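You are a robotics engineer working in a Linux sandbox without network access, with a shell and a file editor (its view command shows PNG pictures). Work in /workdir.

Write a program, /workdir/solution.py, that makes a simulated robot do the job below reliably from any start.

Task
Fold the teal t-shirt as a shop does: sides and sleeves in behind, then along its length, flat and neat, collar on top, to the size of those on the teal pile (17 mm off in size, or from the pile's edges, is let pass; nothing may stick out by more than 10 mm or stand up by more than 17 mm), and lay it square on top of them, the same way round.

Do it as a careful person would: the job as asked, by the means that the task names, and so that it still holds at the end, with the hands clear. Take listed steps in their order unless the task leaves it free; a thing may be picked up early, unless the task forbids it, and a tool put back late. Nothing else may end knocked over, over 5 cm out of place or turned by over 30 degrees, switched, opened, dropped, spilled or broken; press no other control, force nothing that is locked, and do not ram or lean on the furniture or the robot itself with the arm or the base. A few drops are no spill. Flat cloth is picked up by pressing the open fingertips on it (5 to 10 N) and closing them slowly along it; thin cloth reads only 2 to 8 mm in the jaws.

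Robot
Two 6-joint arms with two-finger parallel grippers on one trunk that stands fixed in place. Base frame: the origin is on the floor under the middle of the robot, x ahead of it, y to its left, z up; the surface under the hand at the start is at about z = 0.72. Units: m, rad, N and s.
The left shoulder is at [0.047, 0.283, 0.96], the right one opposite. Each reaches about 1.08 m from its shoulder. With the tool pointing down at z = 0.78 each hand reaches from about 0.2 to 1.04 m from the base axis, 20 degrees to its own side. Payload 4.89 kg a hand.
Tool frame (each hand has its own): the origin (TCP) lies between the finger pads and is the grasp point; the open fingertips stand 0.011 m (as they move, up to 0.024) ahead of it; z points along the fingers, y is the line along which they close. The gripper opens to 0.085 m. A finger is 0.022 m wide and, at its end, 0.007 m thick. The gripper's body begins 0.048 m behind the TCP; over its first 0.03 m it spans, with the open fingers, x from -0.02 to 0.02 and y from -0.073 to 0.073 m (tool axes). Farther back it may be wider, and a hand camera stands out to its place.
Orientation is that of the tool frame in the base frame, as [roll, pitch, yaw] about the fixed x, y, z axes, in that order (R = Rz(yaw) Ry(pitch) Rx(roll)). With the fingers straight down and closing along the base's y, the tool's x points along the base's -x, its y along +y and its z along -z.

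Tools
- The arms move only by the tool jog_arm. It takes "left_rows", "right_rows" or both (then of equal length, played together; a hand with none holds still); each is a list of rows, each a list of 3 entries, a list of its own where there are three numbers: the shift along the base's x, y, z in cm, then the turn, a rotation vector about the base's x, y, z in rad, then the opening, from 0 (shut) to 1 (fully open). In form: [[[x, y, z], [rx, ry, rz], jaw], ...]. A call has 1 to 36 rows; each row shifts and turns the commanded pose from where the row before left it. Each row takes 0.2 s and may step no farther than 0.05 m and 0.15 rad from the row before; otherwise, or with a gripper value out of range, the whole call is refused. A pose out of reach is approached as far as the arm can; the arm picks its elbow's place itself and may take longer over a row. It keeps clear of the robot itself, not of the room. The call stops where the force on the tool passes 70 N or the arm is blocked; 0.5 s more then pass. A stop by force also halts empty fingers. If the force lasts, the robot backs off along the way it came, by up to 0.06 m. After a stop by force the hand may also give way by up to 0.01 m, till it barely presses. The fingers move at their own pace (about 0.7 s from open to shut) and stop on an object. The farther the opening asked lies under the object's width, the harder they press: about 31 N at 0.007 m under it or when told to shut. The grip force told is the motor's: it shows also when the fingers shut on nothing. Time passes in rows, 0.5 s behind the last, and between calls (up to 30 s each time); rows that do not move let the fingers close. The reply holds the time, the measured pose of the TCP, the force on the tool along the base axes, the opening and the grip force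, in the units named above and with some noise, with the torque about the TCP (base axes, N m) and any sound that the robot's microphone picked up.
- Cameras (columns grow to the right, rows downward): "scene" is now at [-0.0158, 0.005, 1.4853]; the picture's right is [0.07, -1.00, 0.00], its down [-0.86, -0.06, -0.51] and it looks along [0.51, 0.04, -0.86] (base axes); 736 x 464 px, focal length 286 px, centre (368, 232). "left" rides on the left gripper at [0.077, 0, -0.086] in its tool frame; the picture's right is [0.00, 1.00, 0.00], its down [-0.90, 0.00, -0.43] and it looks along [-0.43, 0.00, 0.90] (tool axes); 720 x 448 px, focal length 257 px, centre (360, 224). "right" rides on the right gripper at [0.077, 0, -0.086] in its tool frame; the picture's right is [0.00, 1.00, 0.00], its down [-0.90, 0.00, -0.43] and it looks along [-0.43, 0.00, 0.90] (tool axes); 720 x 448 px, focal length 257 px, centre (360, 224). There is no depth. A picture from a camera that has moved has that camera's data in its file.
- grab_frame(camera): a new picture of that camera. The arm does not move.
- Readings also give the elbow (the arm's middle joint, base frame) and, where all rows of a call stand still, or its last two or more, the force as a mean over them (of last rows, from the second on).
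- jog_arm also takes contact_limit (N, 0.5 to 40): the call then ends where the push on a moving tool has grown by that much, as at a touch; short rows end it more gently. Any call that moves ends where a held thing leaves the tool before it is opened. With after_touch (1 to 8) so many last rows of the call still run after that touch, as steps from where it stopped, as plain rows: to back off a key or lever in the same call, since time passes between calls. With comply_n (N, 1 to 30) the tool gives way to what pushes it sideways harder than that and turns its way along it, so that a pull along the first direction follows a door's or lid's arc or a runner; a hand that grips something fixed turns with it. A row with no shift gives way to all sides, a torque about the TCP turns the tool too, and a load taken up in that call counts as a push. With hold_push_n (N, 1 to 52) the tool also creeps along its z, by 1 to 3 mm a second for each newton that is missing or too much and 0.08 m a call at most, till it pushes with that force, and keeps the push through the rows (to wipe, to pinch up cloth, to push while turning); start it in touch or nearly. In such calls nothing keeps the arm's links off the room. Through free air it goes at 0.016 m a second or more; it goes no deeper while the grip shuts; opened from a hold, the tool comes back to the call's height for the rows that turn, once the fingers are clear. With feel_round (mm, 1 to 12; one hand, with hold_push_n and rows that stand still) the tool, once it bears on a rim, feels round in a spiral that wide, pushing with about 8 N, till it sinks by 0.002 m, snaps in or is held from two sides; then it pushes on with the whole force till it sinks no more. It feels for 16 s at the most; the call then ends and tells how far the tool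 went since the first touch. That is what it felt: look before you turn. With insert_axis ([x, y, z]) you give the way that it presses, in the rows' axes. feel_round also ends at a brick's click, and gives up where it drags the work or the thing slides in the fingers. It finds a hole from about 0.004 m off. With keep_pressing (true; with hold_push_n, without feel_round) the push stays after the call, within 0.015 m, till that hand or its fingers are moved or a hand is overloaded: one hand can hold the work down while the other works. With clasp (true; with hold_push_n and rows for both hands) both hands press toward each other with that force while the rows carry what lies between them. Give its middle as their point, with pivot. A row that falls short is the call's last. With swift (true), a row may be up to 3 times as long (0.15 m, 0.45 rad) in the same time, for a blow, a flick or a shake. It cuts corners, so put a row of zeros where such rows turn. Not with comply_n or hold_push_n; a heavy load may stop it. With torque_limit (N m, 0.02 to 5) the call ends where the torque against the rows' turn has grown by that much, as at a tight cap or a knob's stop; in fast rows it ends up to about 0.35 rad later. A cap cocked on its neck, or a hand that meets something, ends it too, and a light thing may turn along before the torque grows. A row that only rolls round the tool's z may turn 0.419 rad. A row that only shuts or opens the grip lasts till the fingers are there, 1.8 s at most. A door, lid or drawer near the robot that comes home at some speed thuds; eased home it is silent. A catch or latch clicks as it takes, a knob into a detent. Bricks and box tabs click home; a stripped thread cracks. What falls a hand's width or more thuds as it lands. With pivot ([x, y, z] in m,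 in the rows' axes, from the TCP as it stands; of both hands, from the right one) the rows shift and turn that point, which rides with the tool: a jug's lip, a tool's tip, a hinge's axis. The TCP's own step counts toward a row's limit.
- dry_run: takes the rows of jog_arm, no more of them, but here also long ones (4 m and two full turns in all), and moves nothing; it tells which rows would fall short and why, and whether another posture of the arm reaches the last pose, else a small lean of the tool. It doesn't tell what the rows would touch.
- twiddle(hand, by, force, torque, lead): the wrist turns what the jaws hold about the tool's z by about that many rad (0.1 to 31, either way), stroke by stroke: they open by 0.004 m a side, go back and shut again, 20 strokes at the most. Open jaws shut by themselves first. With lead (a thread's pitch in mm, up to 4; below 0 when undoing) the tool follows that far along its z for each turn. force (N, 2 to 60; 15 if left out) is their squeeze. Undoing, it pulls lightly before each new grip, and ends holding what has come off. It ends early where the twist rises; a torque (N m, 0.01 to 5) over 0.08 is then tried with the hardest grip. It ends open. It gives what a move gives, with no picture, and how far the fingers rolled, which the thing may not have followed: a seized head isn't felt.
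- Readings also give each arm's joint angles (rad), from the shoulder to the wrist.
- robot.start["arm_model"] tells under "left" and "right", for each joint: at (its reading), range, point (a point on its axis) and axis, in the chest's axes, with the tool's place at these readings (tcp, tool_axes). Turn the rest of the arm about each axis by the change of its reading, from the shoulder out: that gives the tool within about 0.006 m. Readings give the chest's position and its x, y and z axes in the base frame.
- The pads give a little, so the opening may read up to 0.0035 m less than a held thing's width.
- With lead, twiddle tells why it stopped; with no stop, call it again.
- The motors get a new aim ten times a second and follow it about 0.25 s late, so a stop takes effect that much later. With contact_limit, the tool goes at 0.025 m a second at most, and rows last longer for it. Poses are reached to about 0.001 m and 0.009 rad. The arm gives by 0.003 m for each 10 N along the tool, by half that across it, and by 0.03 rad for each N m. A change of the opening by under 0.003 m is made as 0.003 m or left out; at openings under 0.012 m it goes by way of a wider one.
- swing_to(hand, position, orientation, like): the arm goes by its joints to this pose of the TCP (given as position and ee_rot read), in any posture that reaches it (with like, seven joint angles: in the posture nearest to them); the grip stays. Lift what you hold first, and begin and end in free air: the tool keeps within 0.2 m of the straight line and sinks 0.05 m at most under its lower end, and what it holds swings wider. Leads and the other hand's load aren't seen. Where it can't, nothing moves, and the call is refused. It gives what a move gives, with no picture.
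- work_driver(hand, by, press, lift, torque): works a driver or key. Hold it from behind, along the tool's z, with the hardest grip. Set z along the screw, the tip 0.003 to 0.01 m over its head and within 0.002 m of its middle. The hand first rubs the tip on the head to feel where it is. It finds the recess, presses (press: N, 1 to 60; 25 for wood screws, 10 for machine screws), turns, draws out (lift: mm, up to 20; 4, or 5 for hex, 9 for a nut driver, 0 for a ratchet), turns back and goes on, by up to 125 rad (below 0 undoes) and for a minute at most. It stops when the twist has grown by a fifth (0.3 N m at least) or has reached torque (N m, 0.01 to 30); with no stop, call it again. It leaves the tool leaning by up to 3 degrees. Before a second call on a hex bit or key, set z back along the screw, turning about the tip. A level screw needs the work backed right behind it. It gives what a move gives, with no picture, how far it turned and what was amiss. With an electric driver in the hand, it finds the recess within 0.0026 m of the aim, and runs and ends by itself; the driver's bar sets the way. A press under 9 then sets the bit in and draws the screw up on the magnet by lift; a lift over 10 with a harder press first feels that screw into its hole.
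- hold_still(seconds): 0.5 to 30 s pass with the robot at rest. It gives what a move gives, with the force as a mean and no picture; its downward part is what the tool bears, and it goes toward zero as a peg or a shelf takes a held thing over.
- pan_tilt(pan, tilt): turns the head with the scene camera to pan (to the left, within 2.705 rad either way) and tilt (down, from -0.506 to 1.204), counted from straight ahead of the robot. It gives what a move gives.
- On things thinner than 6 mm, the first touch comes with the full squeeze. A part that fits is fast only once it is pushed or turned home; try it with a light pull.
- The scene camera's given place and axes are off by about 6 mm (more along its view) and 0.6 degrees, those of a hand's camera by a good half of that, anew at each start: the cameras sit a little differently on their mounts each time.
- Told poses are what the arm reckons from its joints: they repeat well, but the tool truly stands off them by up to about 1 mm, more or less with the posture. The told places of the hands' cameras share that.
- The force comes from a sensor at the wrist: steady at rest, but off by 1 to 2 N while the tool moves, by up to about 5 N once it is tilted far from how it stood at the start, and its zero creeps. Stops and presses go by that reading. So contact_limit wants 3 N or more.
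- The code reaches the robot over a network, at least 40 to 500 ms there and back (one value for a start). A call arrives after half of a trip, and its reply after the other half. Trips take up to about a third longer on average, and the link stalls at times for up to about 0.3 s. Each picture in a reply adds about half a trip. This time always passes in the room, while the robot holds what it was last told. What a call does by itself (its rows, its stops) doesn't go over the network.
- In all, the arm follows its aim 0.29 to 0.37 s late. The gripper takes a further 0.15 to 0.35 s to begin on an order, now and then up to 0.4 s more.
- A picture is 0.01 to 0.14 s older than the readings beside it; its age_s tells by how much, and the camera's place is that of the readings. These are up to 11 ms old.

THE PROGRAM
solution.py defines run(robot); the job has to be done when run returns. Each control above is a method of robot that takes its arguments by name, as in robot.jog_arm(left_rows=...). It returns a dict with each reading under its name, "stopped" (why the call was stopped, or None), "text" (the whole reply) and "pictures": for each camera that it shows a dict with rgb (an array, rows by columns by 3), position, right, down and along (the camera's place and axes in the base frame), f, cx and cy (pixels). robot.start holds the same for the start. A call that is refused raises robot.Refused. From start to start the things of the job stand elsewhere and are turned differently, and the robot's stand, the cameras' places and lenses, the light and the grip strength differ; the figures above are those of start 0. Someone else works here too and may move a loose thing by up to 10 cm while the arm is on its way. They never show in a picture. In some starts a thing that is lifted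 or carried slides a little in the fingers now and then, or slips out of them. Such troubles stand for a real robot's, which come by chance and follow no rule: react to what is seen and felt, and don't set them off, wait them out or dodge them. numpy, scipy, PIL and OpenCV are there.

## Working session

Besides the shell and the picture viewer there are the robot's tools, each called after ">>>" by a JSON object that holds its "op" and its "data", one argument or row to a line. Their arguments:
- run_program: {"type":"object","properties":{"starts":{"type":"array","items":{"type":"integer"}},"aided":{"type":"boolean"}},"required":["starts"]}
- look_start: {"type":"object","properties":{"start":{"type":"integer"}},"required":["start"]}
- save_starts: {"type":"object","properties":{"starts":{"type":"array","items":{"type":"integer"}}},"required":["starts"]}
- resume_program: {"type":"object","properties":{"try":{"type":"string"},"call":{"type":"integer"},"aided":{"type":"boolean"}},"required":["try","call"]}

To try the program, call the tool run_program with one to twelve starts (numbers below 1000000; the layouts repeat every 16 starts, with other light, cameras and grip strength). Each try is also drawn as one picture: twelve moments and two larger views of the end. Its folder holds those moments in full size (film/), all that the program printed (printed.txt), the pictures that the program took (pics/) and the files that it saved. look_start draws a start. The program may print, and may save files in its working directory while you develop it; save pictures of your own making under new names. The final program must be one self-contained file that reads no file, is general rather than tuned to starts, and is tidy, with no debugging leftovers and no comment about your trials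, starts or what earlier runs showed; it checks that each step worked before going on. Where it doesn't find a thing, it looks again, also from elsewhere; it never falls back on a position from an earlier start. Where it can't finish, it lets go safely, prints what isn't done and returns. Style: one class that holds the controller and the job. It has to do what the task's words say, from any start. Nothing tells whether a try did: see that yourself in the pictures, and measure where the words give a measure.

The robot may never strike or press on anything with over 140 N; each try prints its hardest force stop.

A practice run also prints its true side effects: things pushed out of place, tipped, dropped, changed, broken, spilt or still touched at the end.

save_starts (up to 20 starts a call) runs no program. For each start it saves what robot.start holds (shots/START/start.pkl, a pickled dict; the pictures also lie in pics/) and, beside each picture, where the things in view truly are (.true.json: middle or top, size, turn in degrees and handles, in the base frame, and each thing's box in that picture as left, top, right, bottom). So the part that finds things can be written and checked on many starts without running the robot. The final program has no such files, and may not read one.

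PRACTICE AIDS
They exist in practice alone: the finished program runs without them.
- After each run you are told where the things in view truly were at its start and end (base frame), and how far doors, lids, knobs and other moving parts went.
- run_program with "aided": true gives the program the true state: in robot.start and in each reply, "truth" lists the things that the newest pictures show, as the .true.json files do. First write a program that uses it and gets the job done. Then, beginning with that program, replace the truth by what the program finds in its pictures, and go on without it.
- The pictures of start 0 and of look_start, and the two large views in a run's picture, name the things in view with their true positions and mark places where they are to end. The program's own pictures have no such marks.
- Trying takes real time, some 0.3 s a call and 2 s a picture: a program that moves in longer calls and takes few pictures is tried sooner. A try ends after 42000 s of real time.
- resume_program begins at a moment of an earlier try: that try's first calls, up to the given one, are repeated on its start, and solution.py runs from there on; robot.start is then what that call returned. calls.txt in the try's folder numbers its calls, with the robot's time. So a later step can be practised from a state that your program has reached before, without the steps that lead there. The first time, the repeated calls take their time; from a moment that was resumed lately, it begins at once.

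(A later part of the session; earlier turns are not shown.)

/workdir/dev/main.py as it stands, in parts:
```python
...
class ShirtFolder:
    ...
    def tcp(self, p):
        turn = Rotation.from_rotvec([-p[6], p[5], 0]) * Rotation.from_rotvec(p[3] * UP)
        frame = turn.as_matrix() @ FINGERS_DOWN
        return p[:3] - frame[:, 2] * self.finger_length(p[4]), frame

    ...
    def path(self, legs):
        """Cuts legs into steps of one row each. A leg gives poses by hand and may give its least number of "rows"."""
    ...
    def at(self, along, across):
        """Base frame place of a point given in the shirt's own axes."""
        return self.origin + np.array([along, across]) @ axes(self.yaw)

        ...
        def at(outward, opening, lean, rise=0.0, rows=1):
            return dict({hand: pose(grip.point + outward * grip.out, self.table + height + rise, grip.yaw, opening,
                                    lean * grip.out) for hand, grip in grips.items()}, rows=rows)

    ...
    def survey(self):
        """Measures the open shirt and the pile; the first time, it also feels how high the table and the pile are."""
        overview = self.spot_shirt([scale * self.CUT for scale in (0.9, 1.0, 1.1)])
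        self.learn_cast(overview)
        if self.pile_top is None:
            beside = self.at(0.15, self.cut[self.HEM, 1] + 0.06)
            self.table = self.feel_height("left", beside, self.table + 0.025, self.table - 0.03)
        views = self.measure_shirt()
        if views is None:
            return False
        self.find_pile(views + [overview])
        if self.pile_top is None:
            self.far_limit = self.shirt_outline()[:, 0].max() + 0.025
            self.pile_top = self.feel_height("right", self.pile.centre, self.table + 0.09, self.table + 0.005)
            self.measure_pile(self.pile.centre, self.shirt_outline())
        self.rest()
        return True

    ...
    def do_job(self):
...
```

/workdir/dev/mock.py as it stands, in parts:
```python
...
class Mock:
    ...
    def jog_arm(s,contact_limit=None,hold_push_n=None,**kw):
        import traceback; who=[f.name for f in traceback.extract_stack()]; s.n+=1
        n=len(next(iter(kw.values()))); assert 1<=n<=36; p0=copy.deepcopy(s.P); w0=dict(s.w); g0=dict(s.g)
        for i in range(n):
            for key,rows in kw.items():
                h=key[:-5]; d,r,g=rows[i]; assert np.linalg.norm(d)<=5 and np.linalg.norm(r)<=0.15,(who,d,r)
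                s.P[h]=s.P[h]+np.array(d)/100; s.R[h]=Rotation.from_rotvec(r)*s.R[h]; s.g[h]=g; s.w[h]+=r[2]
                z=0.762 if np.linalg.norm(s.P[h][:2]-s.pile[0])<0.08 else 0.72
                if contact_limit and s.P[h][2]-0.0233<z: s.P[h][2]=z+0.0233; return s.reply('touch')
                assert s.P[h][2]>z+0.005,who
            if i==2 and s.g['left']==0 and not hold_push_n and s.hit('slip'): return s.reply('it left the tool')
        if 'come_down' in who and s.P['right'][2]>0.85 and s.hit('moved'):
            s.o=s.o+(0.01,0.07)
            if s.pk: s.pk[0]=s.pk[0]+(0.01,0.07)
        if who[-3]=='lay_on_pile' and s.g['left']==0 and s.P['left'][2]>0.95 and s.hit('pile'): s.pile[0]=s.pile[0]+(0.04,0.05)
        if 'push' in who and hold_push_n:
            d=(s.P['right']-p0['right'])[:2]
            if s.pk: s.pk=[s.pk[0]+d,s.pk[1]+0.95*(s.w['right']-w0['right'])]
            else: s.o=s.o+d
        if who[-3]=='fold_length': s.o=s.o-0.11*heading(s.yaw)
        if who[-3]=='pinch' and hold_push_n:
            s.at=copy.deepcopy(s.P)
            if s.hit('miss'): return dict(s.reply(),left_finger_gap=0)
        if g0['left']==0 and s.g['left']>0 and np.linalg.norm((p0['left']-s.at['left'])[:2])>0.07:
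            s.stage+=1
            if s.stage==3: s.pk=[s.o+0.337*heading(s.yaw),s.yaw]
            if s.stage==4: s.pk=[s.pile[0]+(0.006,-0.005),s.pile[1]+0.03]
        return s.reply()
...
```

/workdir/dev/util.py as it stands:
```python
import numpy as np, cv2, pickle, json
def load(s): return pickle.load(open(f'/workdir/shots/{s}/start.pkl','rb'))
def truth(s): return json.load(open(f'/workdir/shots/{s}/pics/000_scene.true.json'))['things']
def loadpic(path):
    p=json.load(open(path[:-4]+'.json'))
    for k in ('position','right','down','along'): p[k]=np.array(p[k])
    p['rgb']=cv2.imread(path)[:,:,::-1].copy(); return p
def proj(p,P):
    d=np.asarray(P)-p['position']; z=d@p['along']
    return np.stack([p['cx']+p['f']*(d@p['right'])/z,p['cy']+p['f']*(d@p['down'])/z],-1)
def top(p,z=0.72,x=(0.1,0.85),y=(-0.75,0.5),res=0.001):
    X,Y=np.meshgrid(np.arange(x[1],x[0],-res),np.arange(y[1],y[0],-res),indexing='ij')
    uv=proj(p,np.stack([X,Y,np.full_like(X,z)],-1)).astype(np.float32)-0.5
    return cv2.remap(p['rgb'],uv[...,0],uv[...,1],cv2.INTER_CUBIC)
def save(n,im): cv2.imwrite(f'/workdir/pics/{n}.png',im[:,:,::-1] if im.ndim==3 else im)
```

```bash
cd /workdir/dev; python3 - <<'EOF'
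s=open('main.py').read()
a='''            beside = self.at(0.15, self.cut[self.HEM, 1] + 0.06)
'''
b='''            way = self.at(0.15, self.cut[self.HEM, 1] + 0.06) - self.shoulder["left"][:2]
            beside = self.shoulder["left"][:2] + way * max(1, (self.NEAREST + 0.04) / np.linalg.norm(way))
'''
assert s.count(a)==1
open('main.py','w').write(s.replace(a,b))
EOF
cat > mg.py <<'EOF'
# least distance of the wrist from its shoulder's axis, by step, on the mock
from mock import *
import traceback,io,contextlib
def one(k):
    M={}
    class S(main.ShirtFolder):
        def move(s,*legs,**kw):
            st=[f.name for f in traceback.extract_stack()]; who='/'.join(n for n in st[st.index('do_job')+1:-1] if n[0]!='<')
            for step in s.path(legs)[1:]:
                for h,p in step.items():
                    w=p[:3]-s.HAND*s.tcp(p)[1][:,2]; r=np.linalg.norm(w[:2]-s.shoulder[h][:2]); r0=np.linalg.norm(np.array([0.3294,0.3532])-s.shoulder['left'][:2])
                    m=r-r0+0.2*min(p[2]-0.727,0.06); key=(h[0],who)
                    if key not in M or m<M[key][0]: M[key]=(m,p[2])
            return super().move(*legs,**kw)
    with contextlib.redirect_stdout(io.StringIO()): s=S(Mock(k)); s.do_job()
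    return (str(s.shoulder) if k==0 else '')+f'{k} '+'; '.join(f'{h} {w.replace("fold_","").replace("_side","")} {m*1e3:.0f} z{z:.2f}' for (h,w),(m,z) in sorted(M.items(),key=lambda a:a[1])[:3] if m<0.025)
from multiprocessing import Pool
with Pool(4) as p:
    for l in p.imap(one,range(16)): print(l)
EOF
OMP_NUM_THREADS=1 python3 mg.py
```

```text
multiprocessing.pool.RemoteTraceback: 
"""
Traceback (most recent call last):
  File "/workdir/dev/mg.py", line 15, in one
    with contextlib.redirect_stdout(io.StringIO()): s=S(Mock(k)); s.do_job()
                                                                  ~~~~~~~~^^
  File "/workdir/dev/main.py", line 962, in do_job
    if not any(step() for _ in range(self.TRIES)):
           ~~~^^^^^^^^^^^^^^^^^^^^^^^^^^^^^^^^^^^
  File "/workdir/dev/main.py", line 962, in <genexpr>
    if not any(step() for _ in range(self.TRIES)):
               ~~~~^^
  File "/workdir/dev/main.py", line 817, in fold_left_side
    return self.survey() and self.has_room() and self.fold_side("left", self.shirt_outline(), 0.01)
                                                 ~~~~~~~~~~~~~~^^^^^^^^^^^^^^^^^^^^^^^^^^^^^^^^^^^^
  File "/workdir/dev/main.py", line 719, in fold_side
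    return self.turn_over(grips, creases, across, heights, lean=0.7, cuff_hand=sleeve_hand)
           ~~~~~~~~~~~~~~^^^^^^^^^^^^^^^^^^^^^^^^^^^^^^^^^^^^^^^^^^^^^^^^^^^^^^^^^^^^^^^^^^
  File "/workdir/dev/main.py", line 659, in turn_over
    self.move(*off)
    ~~~~~~~~~^^^^^^
  File "/workdir/dev/mg.py", line 14, in move
    return super().move(*legs,**kw)
           ~~~~~~~~~~~~^^^^^^^^^^^^
  File "/workdir/dev/main.py", line 172, in move
    self.reply = self.robot.jog_arm(**self.rows(part), **options)
                 ~~~~~~~~~~~~~~~~~~^^^^^^^^^^^^^^^^^^^^^^^^^^^^^^
  File "/workdir/dev/mock.py", line 43, in jog_arm
    if g0['left']==0 and s.g['left']>0 and np.linalg.norm((p0['left']-s.at['left'])[:2])>0.07:
                                                                      ^^^^
AttributeError: 'Mock' object has no attribute 'at'. Did you mean: 'st'?
"""

The above exception was the direct cause of the following exception:

Traceback (most recent call last):
  File "/workdir/dev/mg.py", line 19, in <module>
    for l in p.imap(one,range(16)): print(l)
             ~~~~~~^^^^^^^^^^^^^^^
AttributeError: 'Mock' object has no attribute 'at'
```

```bash
cd /workdir/dev; sed -i "s/who=\[f.name for f in traceback.extract_stack()\]; s.n+=1/who=[f.name for f in traceback.extract_stack() if not f.filename.endswith('mg.py')]; s.n+=1/" mock.py; cp main.py main_v15.py; cp main.py ../solution.py; OMP_NUM_THREADS=1 python3 mg.py 2>&1 | tail -16
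```

```text
{'left': array([0.0599, 0.4199, 0.9601]), 'right': array([ 0.0599, -0.4201,  0.9601])}0 r lay_on_pile 19 z0.99
1 r lay_on_pile 18 z0.79
2 
3 
4 
5 
6 r lay_on_pile 23 z0.79
7 
8 r lay_on_pile 21 z0.79
9 r length 5 z0.87
10 
11 
12 
13 l length 7 z0.87; l right/side/turn_over/rest 18 z0.94; l length/pinch/come_down 18 z0.72
14 
15 r lay_on_pile 23 z0.99
```

```bash
cd /workdir; cmp solution.py dev/main.py && cmp solution.py dev/main_v15.py && echo same; wc solution.py; cat solution.py
```

```text
same
  972  6703 55594 solution.py
"""Folds a t-shirt that lies back up, as a shop does, and lays it collar up on the pile beside it.

Both hands fold each side in, and then the hem up to the collar. The packet, still face down, is spun half round on the
table, lifted by its fold and laid over onto the pile, where it is nudged square if it needs that.
Lengths are in metres and angles in radians; places are in the base frame unless the shirt's own axes are named.
"""
from collections import namedtuple
from itertools import chain, product

import cv2
import numpy as np
from scipy import ndimage
from scipy.optimize import least_squares
from scipy.spatial import cKDTree
from scipy.spatial.distance import cdist
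from scipy.spatial.transform import Rotation

HANDS = ("left", "right")
SIDE = {"left": 1, "right": -1}
UP = np.array([0.0, 0.0, 1.0])
FINGERS_DOWN = np.diag([-1.0, 1.0, -1.0])
OPEN = 0.085

# Where the inner finger stands, the way from it to the cloth's edge, and the hand's yaw.
Grip = namedtuple("Grip", "point out yaw")
# Folded cloth seen from above: its rectangle, whose yaw points to the collar, and the points seen along its edge.
Box = namedtuple("Box", "centre yaw length width edge")


def heading(yaw):
    return np.array([np.cos(yaw), np.sin(yaw)])


def axes(yaw):
    """Rows: the directions ahead and to the left of a heading."""
    return np.array([heading(yaw), heading(yaw + np.pi / 2)])


def wrap(angle):
    return (angle + np.pi) % (2 * np.pi) - np.pi


def pose(point, z, yaw, gap, lean=(0.0, 0.0)):
    """A hand's pose: place of the fingertips, yaw, opening, and the angles by which the wrist leans along x and y."""
    return np.r_[point, z, yaw, gap, lean]


def shifted(poses, shift=(0.0, 0.0), rise=0.0, gap=None, rows=1):
    """The leg that ends at these poses, shifted (for each hand its own way, if given by hand), raised or opened."""
    shifts = shift if isinstance(shift, dict) else dict.fromkeys(HANDS, shift)
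    leg = {hand: pose(p[:2] + shifts[hand], p[2] + rise, p[3], p[4] if gap is None else gap, p[5:])
           for hand, p in poses.items() if hand in HANDS}
    return dict(leg, rows=rows)


def outline_distance(points, corners):
    """Distance of each point from a clockwise polygon, negative inside it."""
    sides = np.roll(corners, -1, 0) - corners
    offset = points[:, None] - corners
    along = np.clip((offset * sides).sum(2) / (sides * sides).sum(1), 0, 1)
    distance = np.linalg.norm(offset - along[..., None] * sides, axis=2)
    i, k = np.arange(len(points)), distance.argmin(1)
    return distance[i, k] * np.sign(offset[i, k, 1] * sides[k, 0] - offset[i, k, 0] * sides[k, 1])


class ShirtFolder:
    # Rough cut of half a t-shirt (along it from the hem, across from its middle); it is fitted to the pictures.
    CUT = np.array([[0.0, 0.165], [0.265, 0.165], [0.25, 0.205], [0.34, 0.26],
                    [0.40, 0.16], [0.438, 0.067], [0.45, 0.054], [0.435, 0.023]])
    HEM, ARMPIT, CUFF_LOW, CUFF_HIGH, SHOULDER, NECK_SIDE, NECK_POINT, NAPE = range(8)

    # The robot
    MOUNT_EDGE = 0.17                  # its mounting plate reaches this far ahead
    UPPER_ARM, FOREARM = 0.425, 0.392
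    ARM_OFFSET = 0.134                 # of the wrist, sideways from the shoulder's upright axis
    HAND = 0.266                       # from the wrist to the fingertips
    NEAREST, FARTHEST = 0.28, 0.808    # of the wrist from the shoulder
    WRIST_TURN = 2.97                  # the last joint turns no farther than this
    APART = 0.02                       # room kept between the arms

    # The cloth
    TEAL = np.array([0.49, 1.0, 1.0])  # its red, green and blue under white light
    CLOTH = 0.003                      # thickness of the open shirt
    BITE = 0.032                       # how far inside an edge the inner finger stands
    DRAWN = 0.005                      # how far a pinch draws the open shirt toward the hands
    TUCK = np.array([0.013, 0.004])    # side folds lie this far inside the pile's width, at the hem and at the sleeve
    BULGE = np.array([0.001, -0.004])  # and this far outside the line over which the hands carry them
    HEM_SPAN, FOLD_SPAN = 0.065, 0.06  # of each hand from the shirt's middle line, on the hem and on the fold
    FOLD_BITE = 0.04                   # how far inside the fold the inner finger stands
    FOLD_TILT = 0.6                    # the wrists lean this far over the fold before the fingers shut on it
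    SKEW = 0.01                        # the hands end this much turned, as the laid shirt lags behind them
    SLACK = 0.004                      # how far its top layer follows a nudge before the others do
    COLLAR_POINTS = 0.0035             # those of the pile reach this much farther than is seen from above

    GRID = 0.004                       # cell of the top view
    BURNT = 245                        # brighter pixel values are overexposed
    TRIES = 6                          # for each step of the job
    LET_PASS, STICK_OUT = 0.017, 0.010

    def __init__(self, robot):
        self.robot = robot
        self.reply = robot.start
        chest, chest_axes = np.array(self.reply["chest position"]), np.array(self.reply["chest axes"])
        self.shoulder = {hand: chest + self.reply["arm_model"][hand]["point"][0] @ chest_axes for hand in HANDS}
        self.mount_error = {camera: np.zeros(6) for camera in ("scene",) + HANDS}
        self.colour_gain = dict.fromkeys(self.mount_error, 1.0)
        self.table = 0.72
        self.far_limit = None                                     # the table is known to be free this far ahead
        self.origin, self.yaw, self.cut = None, None, self.CUT    # middle of the hem, way to the collar, shape
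        self.packet = None
        self.pile, self.pile_top = None, None
        self.poses = {}
        for hand in HANDS:
            self.adopt_reading(hand, OPEN)

    # ---- moving ----

    @staticmethod
    def finger_length(gap):
        """How far the fingertips stand ahead of the TCP; they swing on a parallelogram."""
        return 0.024 - 0.057 + np.sqrt(0.057 ** 2 - (gap / 2 - 0.006) ** 2)

    def tcp(self, p):
        turn = Rotation.from_rotvec([-p[6], p[5], 0]) * Rotation.from_rotvec(p[3] * UP)
        frame = turn.as_matrix() @ FINGERS_DOWN
        return p[:3] - frame[:, 2] * self.finger_length(p[4]), frame

    def adopt_reading(self, hand, gap, pressed=False):
        """Takes the measured pose for the commanded one; a pressing arm has given way a little."""
        position = np.array(self.reply[hand + "_position"])
        frame = Rotation.from_euler("xyz", self.reply[hand + "_ee_rot"]).as_matrix()
        if pressed:
            position[2] -= 0.00035 * max(self.reply[hand + "_contact_force"][2], 0)
        lean = -frame[:2, 2]
        lean = lean * np.arccos(np.clip(-frame[2, 2], -1, 1)) / max(np.linalg.norm(lean), 1e-9)
        upright = Rotation.from_rotvec([lean[1], -lean[0], 0]).as_matrix() @ frame
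        joints = self.reply[hand + "_joint angles"]
        wound = SIDE[hand] * (joints[6] - joints[0])
        yaw = wound + wrap(np.arctan2(-upright[1, 0], -upright[0, 0]) - wound)
        tip = position + frame[:, 2] * self.finger_length(gap)
        self.poses[hand] = pose(tip[:2], tip[2], yaw, gap, lean)

    def path(self, legs):
        """Cuts legs into steps of one row each. A leg gives poses by hand and may give its least number of "rows"."""
        hands = [hand for hand in HANDS if any(hand in leg for leg in legs)]
        steps = [{hand: self.poses[hand] for hand in hands}]
        for leg in legs:
            start = steps[-1]
            change = {hand: leg.get(hand, start[hand]) - start[hand] for hand in hands}
            count = leg.get("rows", 1)
            for c in change.values():
                turn = np.hypot(c[3], np.linalg.norm(c[5:]))
                count = max(count, (np.linalg.norm(c[:3]) + 0.024 * turn + 0.3 * abs(c[4])) / 0.044, turn / 0.125)
            for share in np.linspace(0, 1, int(np.ceil(count)) + 1)[1:]:
                steps.append({hand: start[hand] + share * change[hand] for hand in hands})
        return steps

    def rows(self, steps):
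        rows = {}
        for hand in steps[0]:
            places = [self.tcp(step[hand]) for step in steps]
            rows[hand + "_rows"] = [
                [(100 * (new[0] - old[0])).tolist(), Rotation.from_matrix(new[1] @ old[1].T).as_rotvec().tolist(),
                 float(np.clip(step[hand][4] / OPEN, 0, 1))] for old, new, step in zip(places, places[1:], steps[1:])]
        return rows

    def move(self, *legs, until_lost=False, **options):
        """Plays the legs; tells whether they ended early at a touch, or at a loss of the cloth, as was asked for."""
        steps = self.path(legs)
        while len(steps) > 1:
            part = steps[:37]
            self.reply = self.robot.jog_arm(**self.rows(part), **options)
            stopped = self.reply["stopped"] or ("out of reach" if "out of reach" in self.reply["text"] else "")
            reached = len(part) - 1
            if stopped:
                reached = min(range(1, len(part)), key=lambda i: sum(
                    np.linalg.norm(self.tcp(p)[0] - self.reply[hand + "_position"]) for hand, p in part[i].items()))
            self.poses.update(part[reached])
            if stopped or options:
                for hand, p in part[reached].items():
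                    self.adopt_reading(hand, p[4], pressed=bool(options))
            lost = "left the tool" in stopped
            if (stopped and "contact_limit" in options) or (lost and until_lost):
                return True
            if stopped and not lost:
                raise RuntimeError("a move ended early: " + stopped)
            steps = self.path(steps[reached:]) if lost else steps[reached:]
        return False

    def rest_poses(self):
        return {hand: pose((0.48, 0.36 * side), self.table + 0.28, -side * np.pi / 4, OPEN)
                for hand, side in SIDE.items()}

    def rest(self):
        """Takes the hands out of the way, each to its own side first, so that the arms don't meet."""
        goal = self.rest_poses()
        self.move({hand: np.r_[p[0], (p[1:] + goal[hand][1:]) / 2] for hand, p in self.poses.items()}, goal)

    def feel_height(self, hand, point, highest, lowest):
        over = {hand: pose(point, highest, self.poses[hand][3], 0.03)}
        self.move(shifted(over, rise=0.1), over, {"rows": 2})
        touched = self.move(shifted(over, rise=lowest - highest, rows=(highest - lowest) / 0.0012), contact_limit=4)
        height = self.reply[hand + "_position"][2] - self.finger_length(0.03)
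        self.move(shifted(over, rise=0.1))
        if not touched:
            raise RuntimeError("no surface was felt where one was seen")
        return height

    # ---- what the arms can reach ----

    def falling_short(self, legs):
        """The hands that would not get through these legs, each of which is tried as one long row."""
        halfway = {hand: (self.poses[hand] + legs[0][hand]) / 2 for hand in HANDS}
        text = self.robot.dry_run(**self.rows([self.poses, halfway] + legs))["text"]
        return [hand for hand in HANDS if hand + " hand would fall short" in text or "other arm" in text]

    def lean_limit(self, hand, point, way):
        """How far the wrist may lean along a way before it comes too near its shoulder; below 0 it has to lean back."""
        leans = np.arange(-0.6, 1.0, 0.01)
        wrists = point + self.HAND * np.sin(leans)[:, None] * way
        near = np.linalg.norm(wrists - self.shoulder[hand][:2], axis=1) < self.NEAREST + 0.025 * np.maximum(leans, 0)
        entering = near[1:] & ~near[:-1]
        return leans[entering.argmax()] if entering.any() else leans[-1]

    def free_lean(self, points):
        """How far hands at these points may lean away from the robot and still be over the free part of the table."""
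        return np.arctan((self.far_limit - 0.04 - max(point[0] for point in points)) / 0.18)

    def upright(self, hand, point, z, yaw, gap):
        """The pose at a point whose wrist leans ahead no more than the shoulder asks for."""
        lean = 0.05 - self.lean_limit(hand, point, heading(np.pi))
        return {hand: pose(point, z, yaw, gap, (max(lean, 0), 0))}

    def arm_shape(self, hand, p):
        """Spheres (middles, radii) round an arm's shoulder, wrist and hand, and how far inside its reach it is."""
        tool_x, tool_y, down = self.tcp(p)[1].T
        shoulder, wrist = self.shoulder[hand], p[:3] - self.HAND * down
        x, y, _ = wrist - shoulder
        turn = np.arctan2(y, x) + SIDE[hand] * np.arcsin(min(self.ARM_OFFSET / np.hypot(x, y), 1))
        inward = np.r_[heading(turn - SIDE[hand] * np.pi / 2), 0]
        link = SIDE[hand] * np.cross(inward, down)
        link /= np.linalg.norm(link)
        joint = wrist - 0.1 * link
        span = np.linalg.norm(joint - shoulder - self.ARM_OFFSET * inward)
        bend = (span ** 2 + self.UPPER_ARM ** 2 - self.FOREARM ** 2) / (2 * self.UPPER_ARM * span)
        slope = np.arcsin((joint[2] - shoulder[2]) / span) + np.arccos(min(bend, 1))
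        housing = shoulder + 0.038 * np.r_[np.cos(slope) * heading(turn), np.sin(slope)]
        knuckles, camera = wrist + 0.162 * down + 0.01 * tool_x, wrist + 0.144 * down + 0.079 * tool_x
        starts, ends, radii = zip((housing + 0.05 * inward, housing + 0.127 * inward, 0.09),
                                  (joint - 0.12 * inward, joint - 0.026 * inward, 0.064),
                                  (joint - 0.042 * link, joint + 0.06 * link, 0.034),
                                  (wrist - 0.03 * down, wrist + 0.145 * down, 0.033),
                                  (knuckles - 0.026 * tool_y, knuckles + 0.026 * tool_y, 0.058),
                                  (camera - 0.013 * tool_y, camera + 0.013 * tool_y, 0.042))
        inside = min(self.FARTHEST - span, np.hypot(x, y) - self.NEAREST, p[0] - p[4] / 2 - self.MOUNT_EDGE - 0.02)
        return np.linspace(starts, ends, 7).reshape(-1, 3), np.tile(radii, 7), inside

    def lack_of_room(self, legs):
        """By how much the arms overstep their reach, or come too near each other, at the worst of these legs."""
        lack = 0.0
        for leg in legs:
            middles, radii, inside = zip(*(self.arm_shape(hand, leg[hand]) for hand in HANDS))
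            apart = (cdist(*middles) - np.add.outer(*radii)).min()
            lack = max(lack, -min(inside), self.APART - apart)
        return lack

    # ---- seeing ----

    def picture(self, camera):
        return dict(self.robot.grab_frame(camera=camera)["pictures"][camera], camera=camera)

    def look_down(self, point, yaw, height, hand="right"):
        """A picture from straight above a point, the other hand out of the way."""
        above = pose(point + 0.045 * heading(yaw), self.table + height, yaw, OPEN, 0.25 * heading(yaw))
        self.move({**self.rest_poses(), hand: above}, {"rows": 2})
< truncated lines 279-714 >
...lant)}
        if not self.pinch(grips, outline, self.BITE + 0.011, self.CLOTH):
            return False
        self.origin = self.origin + self.DRAWN * across
        grips = {hand: grip._replace(point=grip.point + self.DRAWN * across) for hand, grip in grips.items()}
        lines = side * (self.pile.width / 2 - self.TUCK - self.BULGE) + off
        creases = {hem_hand: self.at(0, lines[0]), sleeve_hand: self.at(0, lines[1])}
        heights = {hem_hand: 0.01, sleeve_hand: sleeve_height}
        return self.turn_over(grips, creases, across, heights, lean=0.7, cuff_hand=sleeve_hand)

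    # ---- laying the packet over onto the pile ----

    def hang(self):
        """How far the packet hangs down from the hands that hold its fold."""
        return self.packet.length - self.FOLD_BITE + 0.012

    def over_pile(self, along, rise, leans, gap):
        """Both hands at the fold, so far ahead of where they are to end and so high above the pile.
        Leans gives for each hand how far its wrist leans ahead and to the left."""
        yaw = self.pile.yaw + self.SKEW
        ahead, left = axes(yaw)
        end = self.pile.centre + heading(self.pile.yaw) * (self.FOLD_BITE - self.packet.length / 2)
        leg = {}
        for (hand, side), lean in zip(SIDE.items(), leans):
            point = (end + (along + 0.015 * max(lean[0], 0) - gap / 2 * np.cos(lean[0])) * ahead
                     + (side * self.FOLD_SPAN - 0.01 * lean[1]) * left)
            leg[hand] = pose(point, self.pile_top + rise + gap / 2 * abs(np.sin(lean[0])), yaw - side * np.pi / 2,
                             gap, lean @ axes(yaw))
        x, y = leg["right"][:2] + self.HAND * leg["right"][5:] - self.shoulder["right"][:2]
        arm_yaw = np.arctan2(y, x) - np.arcsin(min(self.ARM_OFFSET / np.hypot(x, y), 0.5))
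        leg["right"][3] = min(leg["right"][3], arm_yaw + self.WRIST_TURN)
        return leg

    def laying_legs(self, short, far_leans, near_leans):
        """The legs that bring the hanging packet over the pile's far edge (or so much short of it), that lay it down
        toward the robot, and that let it go."""
        hang = self.hang()
        farthest = hang + 0.01 - short

        def at(along, rise, gap=0.0, rows=1):
            share = along / farthest if gap == 0 else 0
            return dict(self.over_pile(along, rise, near_leans + share * (far_leans - near_leans), gap), rows=rows)

        bring = [at(farthest, hang + 0.025, rows=rows) for rows in (14, 3)]
        lay = []
        for share in np.linspace(0, 1, 11):
            back, up = (heading((1 - share) * np.pi / 2) + (share, 1 - share)) / 2
            lay.append(at(farthest + back * (0.015 - farthest), 0.024 + up * (hang - 0.032), rows=1 + (share > 0.55)))
        lay += [at(0, 0.022, rows=2), at(0, 0.014)]
        let_go = [at(0, 0.014, 0.045, 4), at(0, 0.014, 0.045, 2), at(-0.02, 0.026, 0.035, 3),
                  at(-0.015, 0.042, 0.035, 2), at(0.005, 0.06, 0.035, 2)]
        return bring, lay, let_go + [shifted(let_go[-1], {"left": (0.08, 0.1), "right": (0.08, 0.02)}, 0.06, rows=6)]

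    def plan_laying(self):
        """The laying legs with the mildest leans at which both arms reach over the pile without meeting."""
        def near_cost(leans):
            lack = self.lack_of_room(self.laying_legs(0, leans, leans)[2])
            return (leans ** 2 * (1, 3)).sum() + np.ptp(leans[:, 0]) ** 2 + 100 * lack

        def far_cost(option):
            short, ((lean, aside), _) = option
            bring, lay, _ = self.laying_legs(*option, near)
            return (short / 0.016) ** 2 + (lean + 0.55) ** 2 + 8 * aside + 500 * self.lack_of_room(bring[:1] + lay[::2])

        near = min((np.array([[left, aside], [right, 0]]) for left, right, aside
                    in product(np.arange(0, 0.9, 0.08), np.arange(0, 0.7, 0.08), (0, 0.1, 0.2))), key=near_cost)
        far = min(((short, np.array([[lean, aside], [max(lean, -0.9), 0]])) for short, lean, aside
                   in product(0.01 * np.arange(5), (-1.15, -0.9, -0.6, -0.3, 0, 0.2), 0.09 * np.arange(5))),
                  key=far_cost)
        legs = self.laying_legs(*far, near)
        if self.lack_of_room(chain(*legs)) > 0.008:
            raise RuntimeError("the two hands don't get to the pile together")
        return legs

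    def nudge(self, spot, gap, shift, turn=0.0, press=4):
        """Shifts and turns the laid shirt under two fingertips; the spot and the shift are in the pile's own axes."""
        frame = axes(self.pile.yaw)
        down = self.upright("right", self.pile.centre + spot @ frame, self.pile_top + 0.01,
                            self.pile.yaw + np.pi / 2, gap)
        goal = shifted(down, shift @ frame, rows=4)
        goal["right"][3] += turn
        self.move(shifted(down, rise=0.04), shifted(down, rows=3))
        self.push(down, goal, settle=8, press=press)

    # ---- the steps of the job: each looks first, and gives False if it is to be taken up again ----

    def survey(self):
        """Measures the open shirt and the pile; the first time, it also feels how high the table and the pile are."""
        overview = self.spot_shirt([scale * self.CUT for scale in (0.9, 1.0, 1.1)])
        self.learn_cast(overview)
        if self.pile_top is None:
            way = self.at(0.15, self.cut[self.HEM, 1] + 0.06) - self.shoulder["left"][:2]
            beside = self.shoulder["left"][:2] + way * max(1, (self.NEAREST + 0.04) / np.linalg.norm(way))
            self.table = self.feel_height("left", beside, self.table + 0.025, self.table - 0.03)
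        views = self.measure_shirt()
        if views is None:
            return False
        self.find_pile(views + [overview])
        if self.pile_top is None:
            self.far_limit = self.shirt_outline()[:, 0].max() + 0.025
            self.pile_top = self.feel_height("right", self.pile.centre, self.table + 0.09, self.table + 0.005)
            self.measure_pile(self.pile.centre, self.shirt_outline())
        self.rest()
        return True

    def fold_left_side(self):
        return self.survey() and self.has_room() and self.fold_side("left", self.shirt_outline(), 0.01)

    def fold_right_side(self):
        off = self.measure_first_fold()
        if off is None:
            return False
        if np.abs(off).max() > 2 * self.LET_PASS:
            raise RuntimeError("the left side has not stayed folded")
        return self.fold_side("right", self.shirt_outline(self.pile.width / 2), 0.018, np.clip(off, -0.015, 0.015))

    def fold_length(self):
        """Lifts the hem, draws the strip nearer to give the hands room at the collar, and lays the hem there."""
        strip = self.measure_box(self.at(self.cut[self.NECK_POINT, 0] / 2, 0), self.table + 0.005, 0.34,
                                 self.yaw, self.yaw + np.pi / 2)
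        if strip is None:
            return False
        if abs(strip.width - self.pile.width) > 2 * self.LET_PASS:
            raise RuntimeError(f"with its sides folded in the shirt is {strip.width:.3f} m wide")
        self.origin, self.yaw = strip.centre - heading(strip.yaw) * strip.length / 2, strip.yaw
        edge = self.on_shirt(strip.edge)
        hem = np.median(edge[(edge[:, 0] < 0.03) & (np.abs(edge[:, 1]) < 0.07), 0])

        def grips():
            return {hand: Grip(self.at(hem + self.BITE, side * self.HEM_SPAN), -heading(self.yaw),
                               self.yaw - side * np.pi / 2) for hand, side in SIDE.items()}

        if not self.pinch(grips(), strip.edge, self.BITE + 0.012, 0.004, tilt=0.06):
            return False
        back = min(min(p[0] for p in self.poses.values()) - self.MOUNT_EDGE - 0.035, 0.075)
        self.move(*[shifted(self.poses, along * heading(self.yaw), rise, rows=rows)
                    for along, rise, rows in ((0, 0.06, 3), (-back, 0.15, 5), (0.09 - back, 0.145, 3))])
        seen = self.on_shirt(self.edges([self.picture(hand) for hand in HANDS], self.table + 0.004))
        seen = seen[(np.abs(seen[:, 1]) < strip.width / 2 + 0.025) & (seen[:, 0] < strip.length + 0.01)]
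        if len(seen) < 50:
            raise RuntimeError("the collar is not to be seen beyond the lifted hem")
        collar = np.percentile(seen[:, 0], 99.5)
        shift, turn = self.register(seen[seen[:, 0] > collar - 0.17], edge, (collar - strip.length, 0))
        self.origin, self.yaw = self.at(*shift), self.yaw + turn
        self.packet = self.pile._replace(centre=self.at(strip.length - self.pile.length / 2, 0), yaw=self.yaw)
        lean = min(self.free_lean(self.at(strip.length, side * self.HEM_SPAN) for side in (1, -1)), 0.55)
        creases = dict.fromkeys(HANDS, self.at(strip.length - self.pile.length, 0))
        return self.turn_over(grips(), creases, -heading(self.yaw), dict.fromkeys(HANDS, 0.02), lean,
                              begun=0.5, gap=0.026)

    def turn_round(self):
        """Spins the packet under two fingertips until its collar points at the robot."""
        if not self.measure_packet():
            return False
        centre, yaw = self.packet.centre, self.packet.yaw
        turn = wrap(-yaw - np.pi / 2) - np.pi / 2
        if abs(turn) < 0.25:
            return True
        hand_yaw = wrap(2 * yaw) / 2 + np.pi / 2
        down = {"right": pose(centre, self.table + 0.012, hand_yaw, 0.08)}
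        place = np.minimum(centre, (self.far_limit - 0.23, np.inf))
        if self.come_down(down, self.packet.edge):
            self.push(down, {"right": pose(place, self.table + 0.012, hand_yaw + 1.05 * turn, 0.08)})
            self.packet = self.packet._replace(centre=place, yaw=np.pi)
        return False

    def lay_on_pile(self):
        """Lifts the packet by its fold until it hangs, and lays it down on the pile on its other face.
        If it slips from a hand on the way up, or the pile has been moved, it is laid back on the table."""
        if not (self.measure_pile(self.pile.centre) and self.turn_round()):
            return False
        self.rest()
        bring, lay, let_go = self.plan_laying()
        yaw, hang = wrap(self.packet.yaw - np.pi), self.hang()
        out, left = axes(yaw)
        fold = self.packet.centre + out * (self.packet.length / 2 - self.FOLD_BITE)
        grips = {hand: Grip(fold + side * self.FOLD_SPAN * left, out, yaw - side * np.pi / 2)
                 for hand, side in SIDE.items()}

        def over_table(back, height, rows):
            return dict({hand: pose(grip.point - back * hang * out, self.table + height, grip.yaw, 0)
                         for hand, grip in grips.items()}, rows=rows)

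        lean = np.clip(self.free_lean(grip.point for grip in grips.values()), 0.18, self.FOLD_TILT)
        if not self.pinch(grips, self.packet.edge, self.FOLD_BITE + 0.014, 0.0076, press=8, tilt=0.18, last_tilt=lean):
            return False
        clear = self.pile_top - self.table + hang + 0.025
        lost = self.move(over_table(0.33, 0.56 * hang, 5), over_table(0.7, 0.94 * hang, 4), over_table(0.7, clear, 3),
                         until_lost=True)
        if not lost and self.holding():
            self.move(*bring)
            if not self.has_moved(self.pile.edge, self.pile_top - 0.015, HANDS):
                self.move(*lay)
                self.move(*let_go)
                self.rest()
                return True
        way_back = [over_table(1, clear, 14), over_table(1, hang - 0.01, 3), over_table(0.6, 0.62 * hang, 5)]
        self.move(*[leg for leg in way_back if leg["left"][2] < self.poses["left"][2] + 0.01], over_table(0, 0.016, 8))
        self.move(*self.comb_out(self.poses, dict.fromkeys(HANDS, out), 0.04))
        self.rest()
        return False

    def square_up(self):
        """Checks the laid shirt against the pile's edges. A shoulder that has spread is first drawn in (only once, lest
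        it crease); where an edge is near its limit and the opposite one has room to spare, the shirt is nudged over."""
        drawn_in = set()
        for nudges_left in (3, 2, 1, 0):
            beyond, turn = self.measure_laid()
            if beyond is None:
                return False
            tight = (beyond.max(0) > 0.8 * self.STICK_OUT) | (beyond.min(0) < -0.7 * self.LET_PASS)
            shift = tight * (beyond[1] - beyond[0]) / 2
            off_in_size = np.abs(beyond.sum(0)).max() > self.LET_PASS
            overhang, side = max(zip(beyond[:, 1], (1, -1)))
            if nudges_left and tight[1] and beyond[:, 1].sum() > 0.4 * self.LET_PASS and side not in drawn_in:
                drawn_in.add(side)
                shoulder = (self.pile.length / 4, side * (self.pile.width / 2 - 0.018))
                self.nudge(shoulder, 0.04, (0, -side * min(overhang, 0.015)), press=10)
            elif nudges_left and not off_in_size and (np.linalg.norm(shift) > 0.0025 or abs(turn) > 0.06):
                self.nudge((-0.015, 0), 0.08, shift + shift.clip(-self.SLACK, self.SLACK), -np.clip(turn, -0.1, 0.1))
            else:
                break
        self.rest()
        if off_in_size or beyond.max() > self.STICK_OUT or beyond.min() < -self.LET_PASS:
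            millimetres = np.round(1000 * beyond.ravel())
            raise RuntimeError(f"its far, left, near and right edges lie {millimetres} mm beyond the pile's")
        return True

    def let_go(self):
        """Sets down what the hands may hold, and takes them clear."""
        low = {hand: p.copy() for hand, p in self.poses.items()}
        for p in low.values():
            if p[4] == 0:
                p[2] = min(p[2], self.pile_top + 0.04)
        for retreat in (lambda: self.move(shifted(low, rows=8)),
                        lambda: self.move(shifted(self.poses, rise=0.005, gap=0.04, rows=4)),
                        lambda: self.move(shifted(self.poses, rise=0.1)), self.rest):
            try:
                retreat()
            except (RuntimeError, self.robot.Refused) as trouble:
                print("While taking the hands clear:", trouble)

    def do_job(self):
        steps = [("folding the left side in", self.fold_left_side),
                 ("folding the right side in", self.fold_right_side),
                 ("folding the shirt along its length", self.fold_length),
                 ("turning it round", self.turn_round),
                 ("laying it on the pile", self.lay_on_pile),
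                 ("setting it square with the pile's edges", self.square_up)]
        for number, (_, step) in enumerate(steps):
            try:
                if not any(step() for _ in range(self.TRIES)):
                    raise RuntimeError(f"it did not work in {self.TRIES} tries")
            except (RuntimeError, ValueError, self.robot.Refused) as trouble:
                self.let_go()
                print(f"Not done: {', '.join(name for name, _ in steps[number:])}. Reason: {trouble}.")
                return
        print("The shirt lies folded on the pile.")


def run(robot):
    ShirtFolder(robot).do_job()
```

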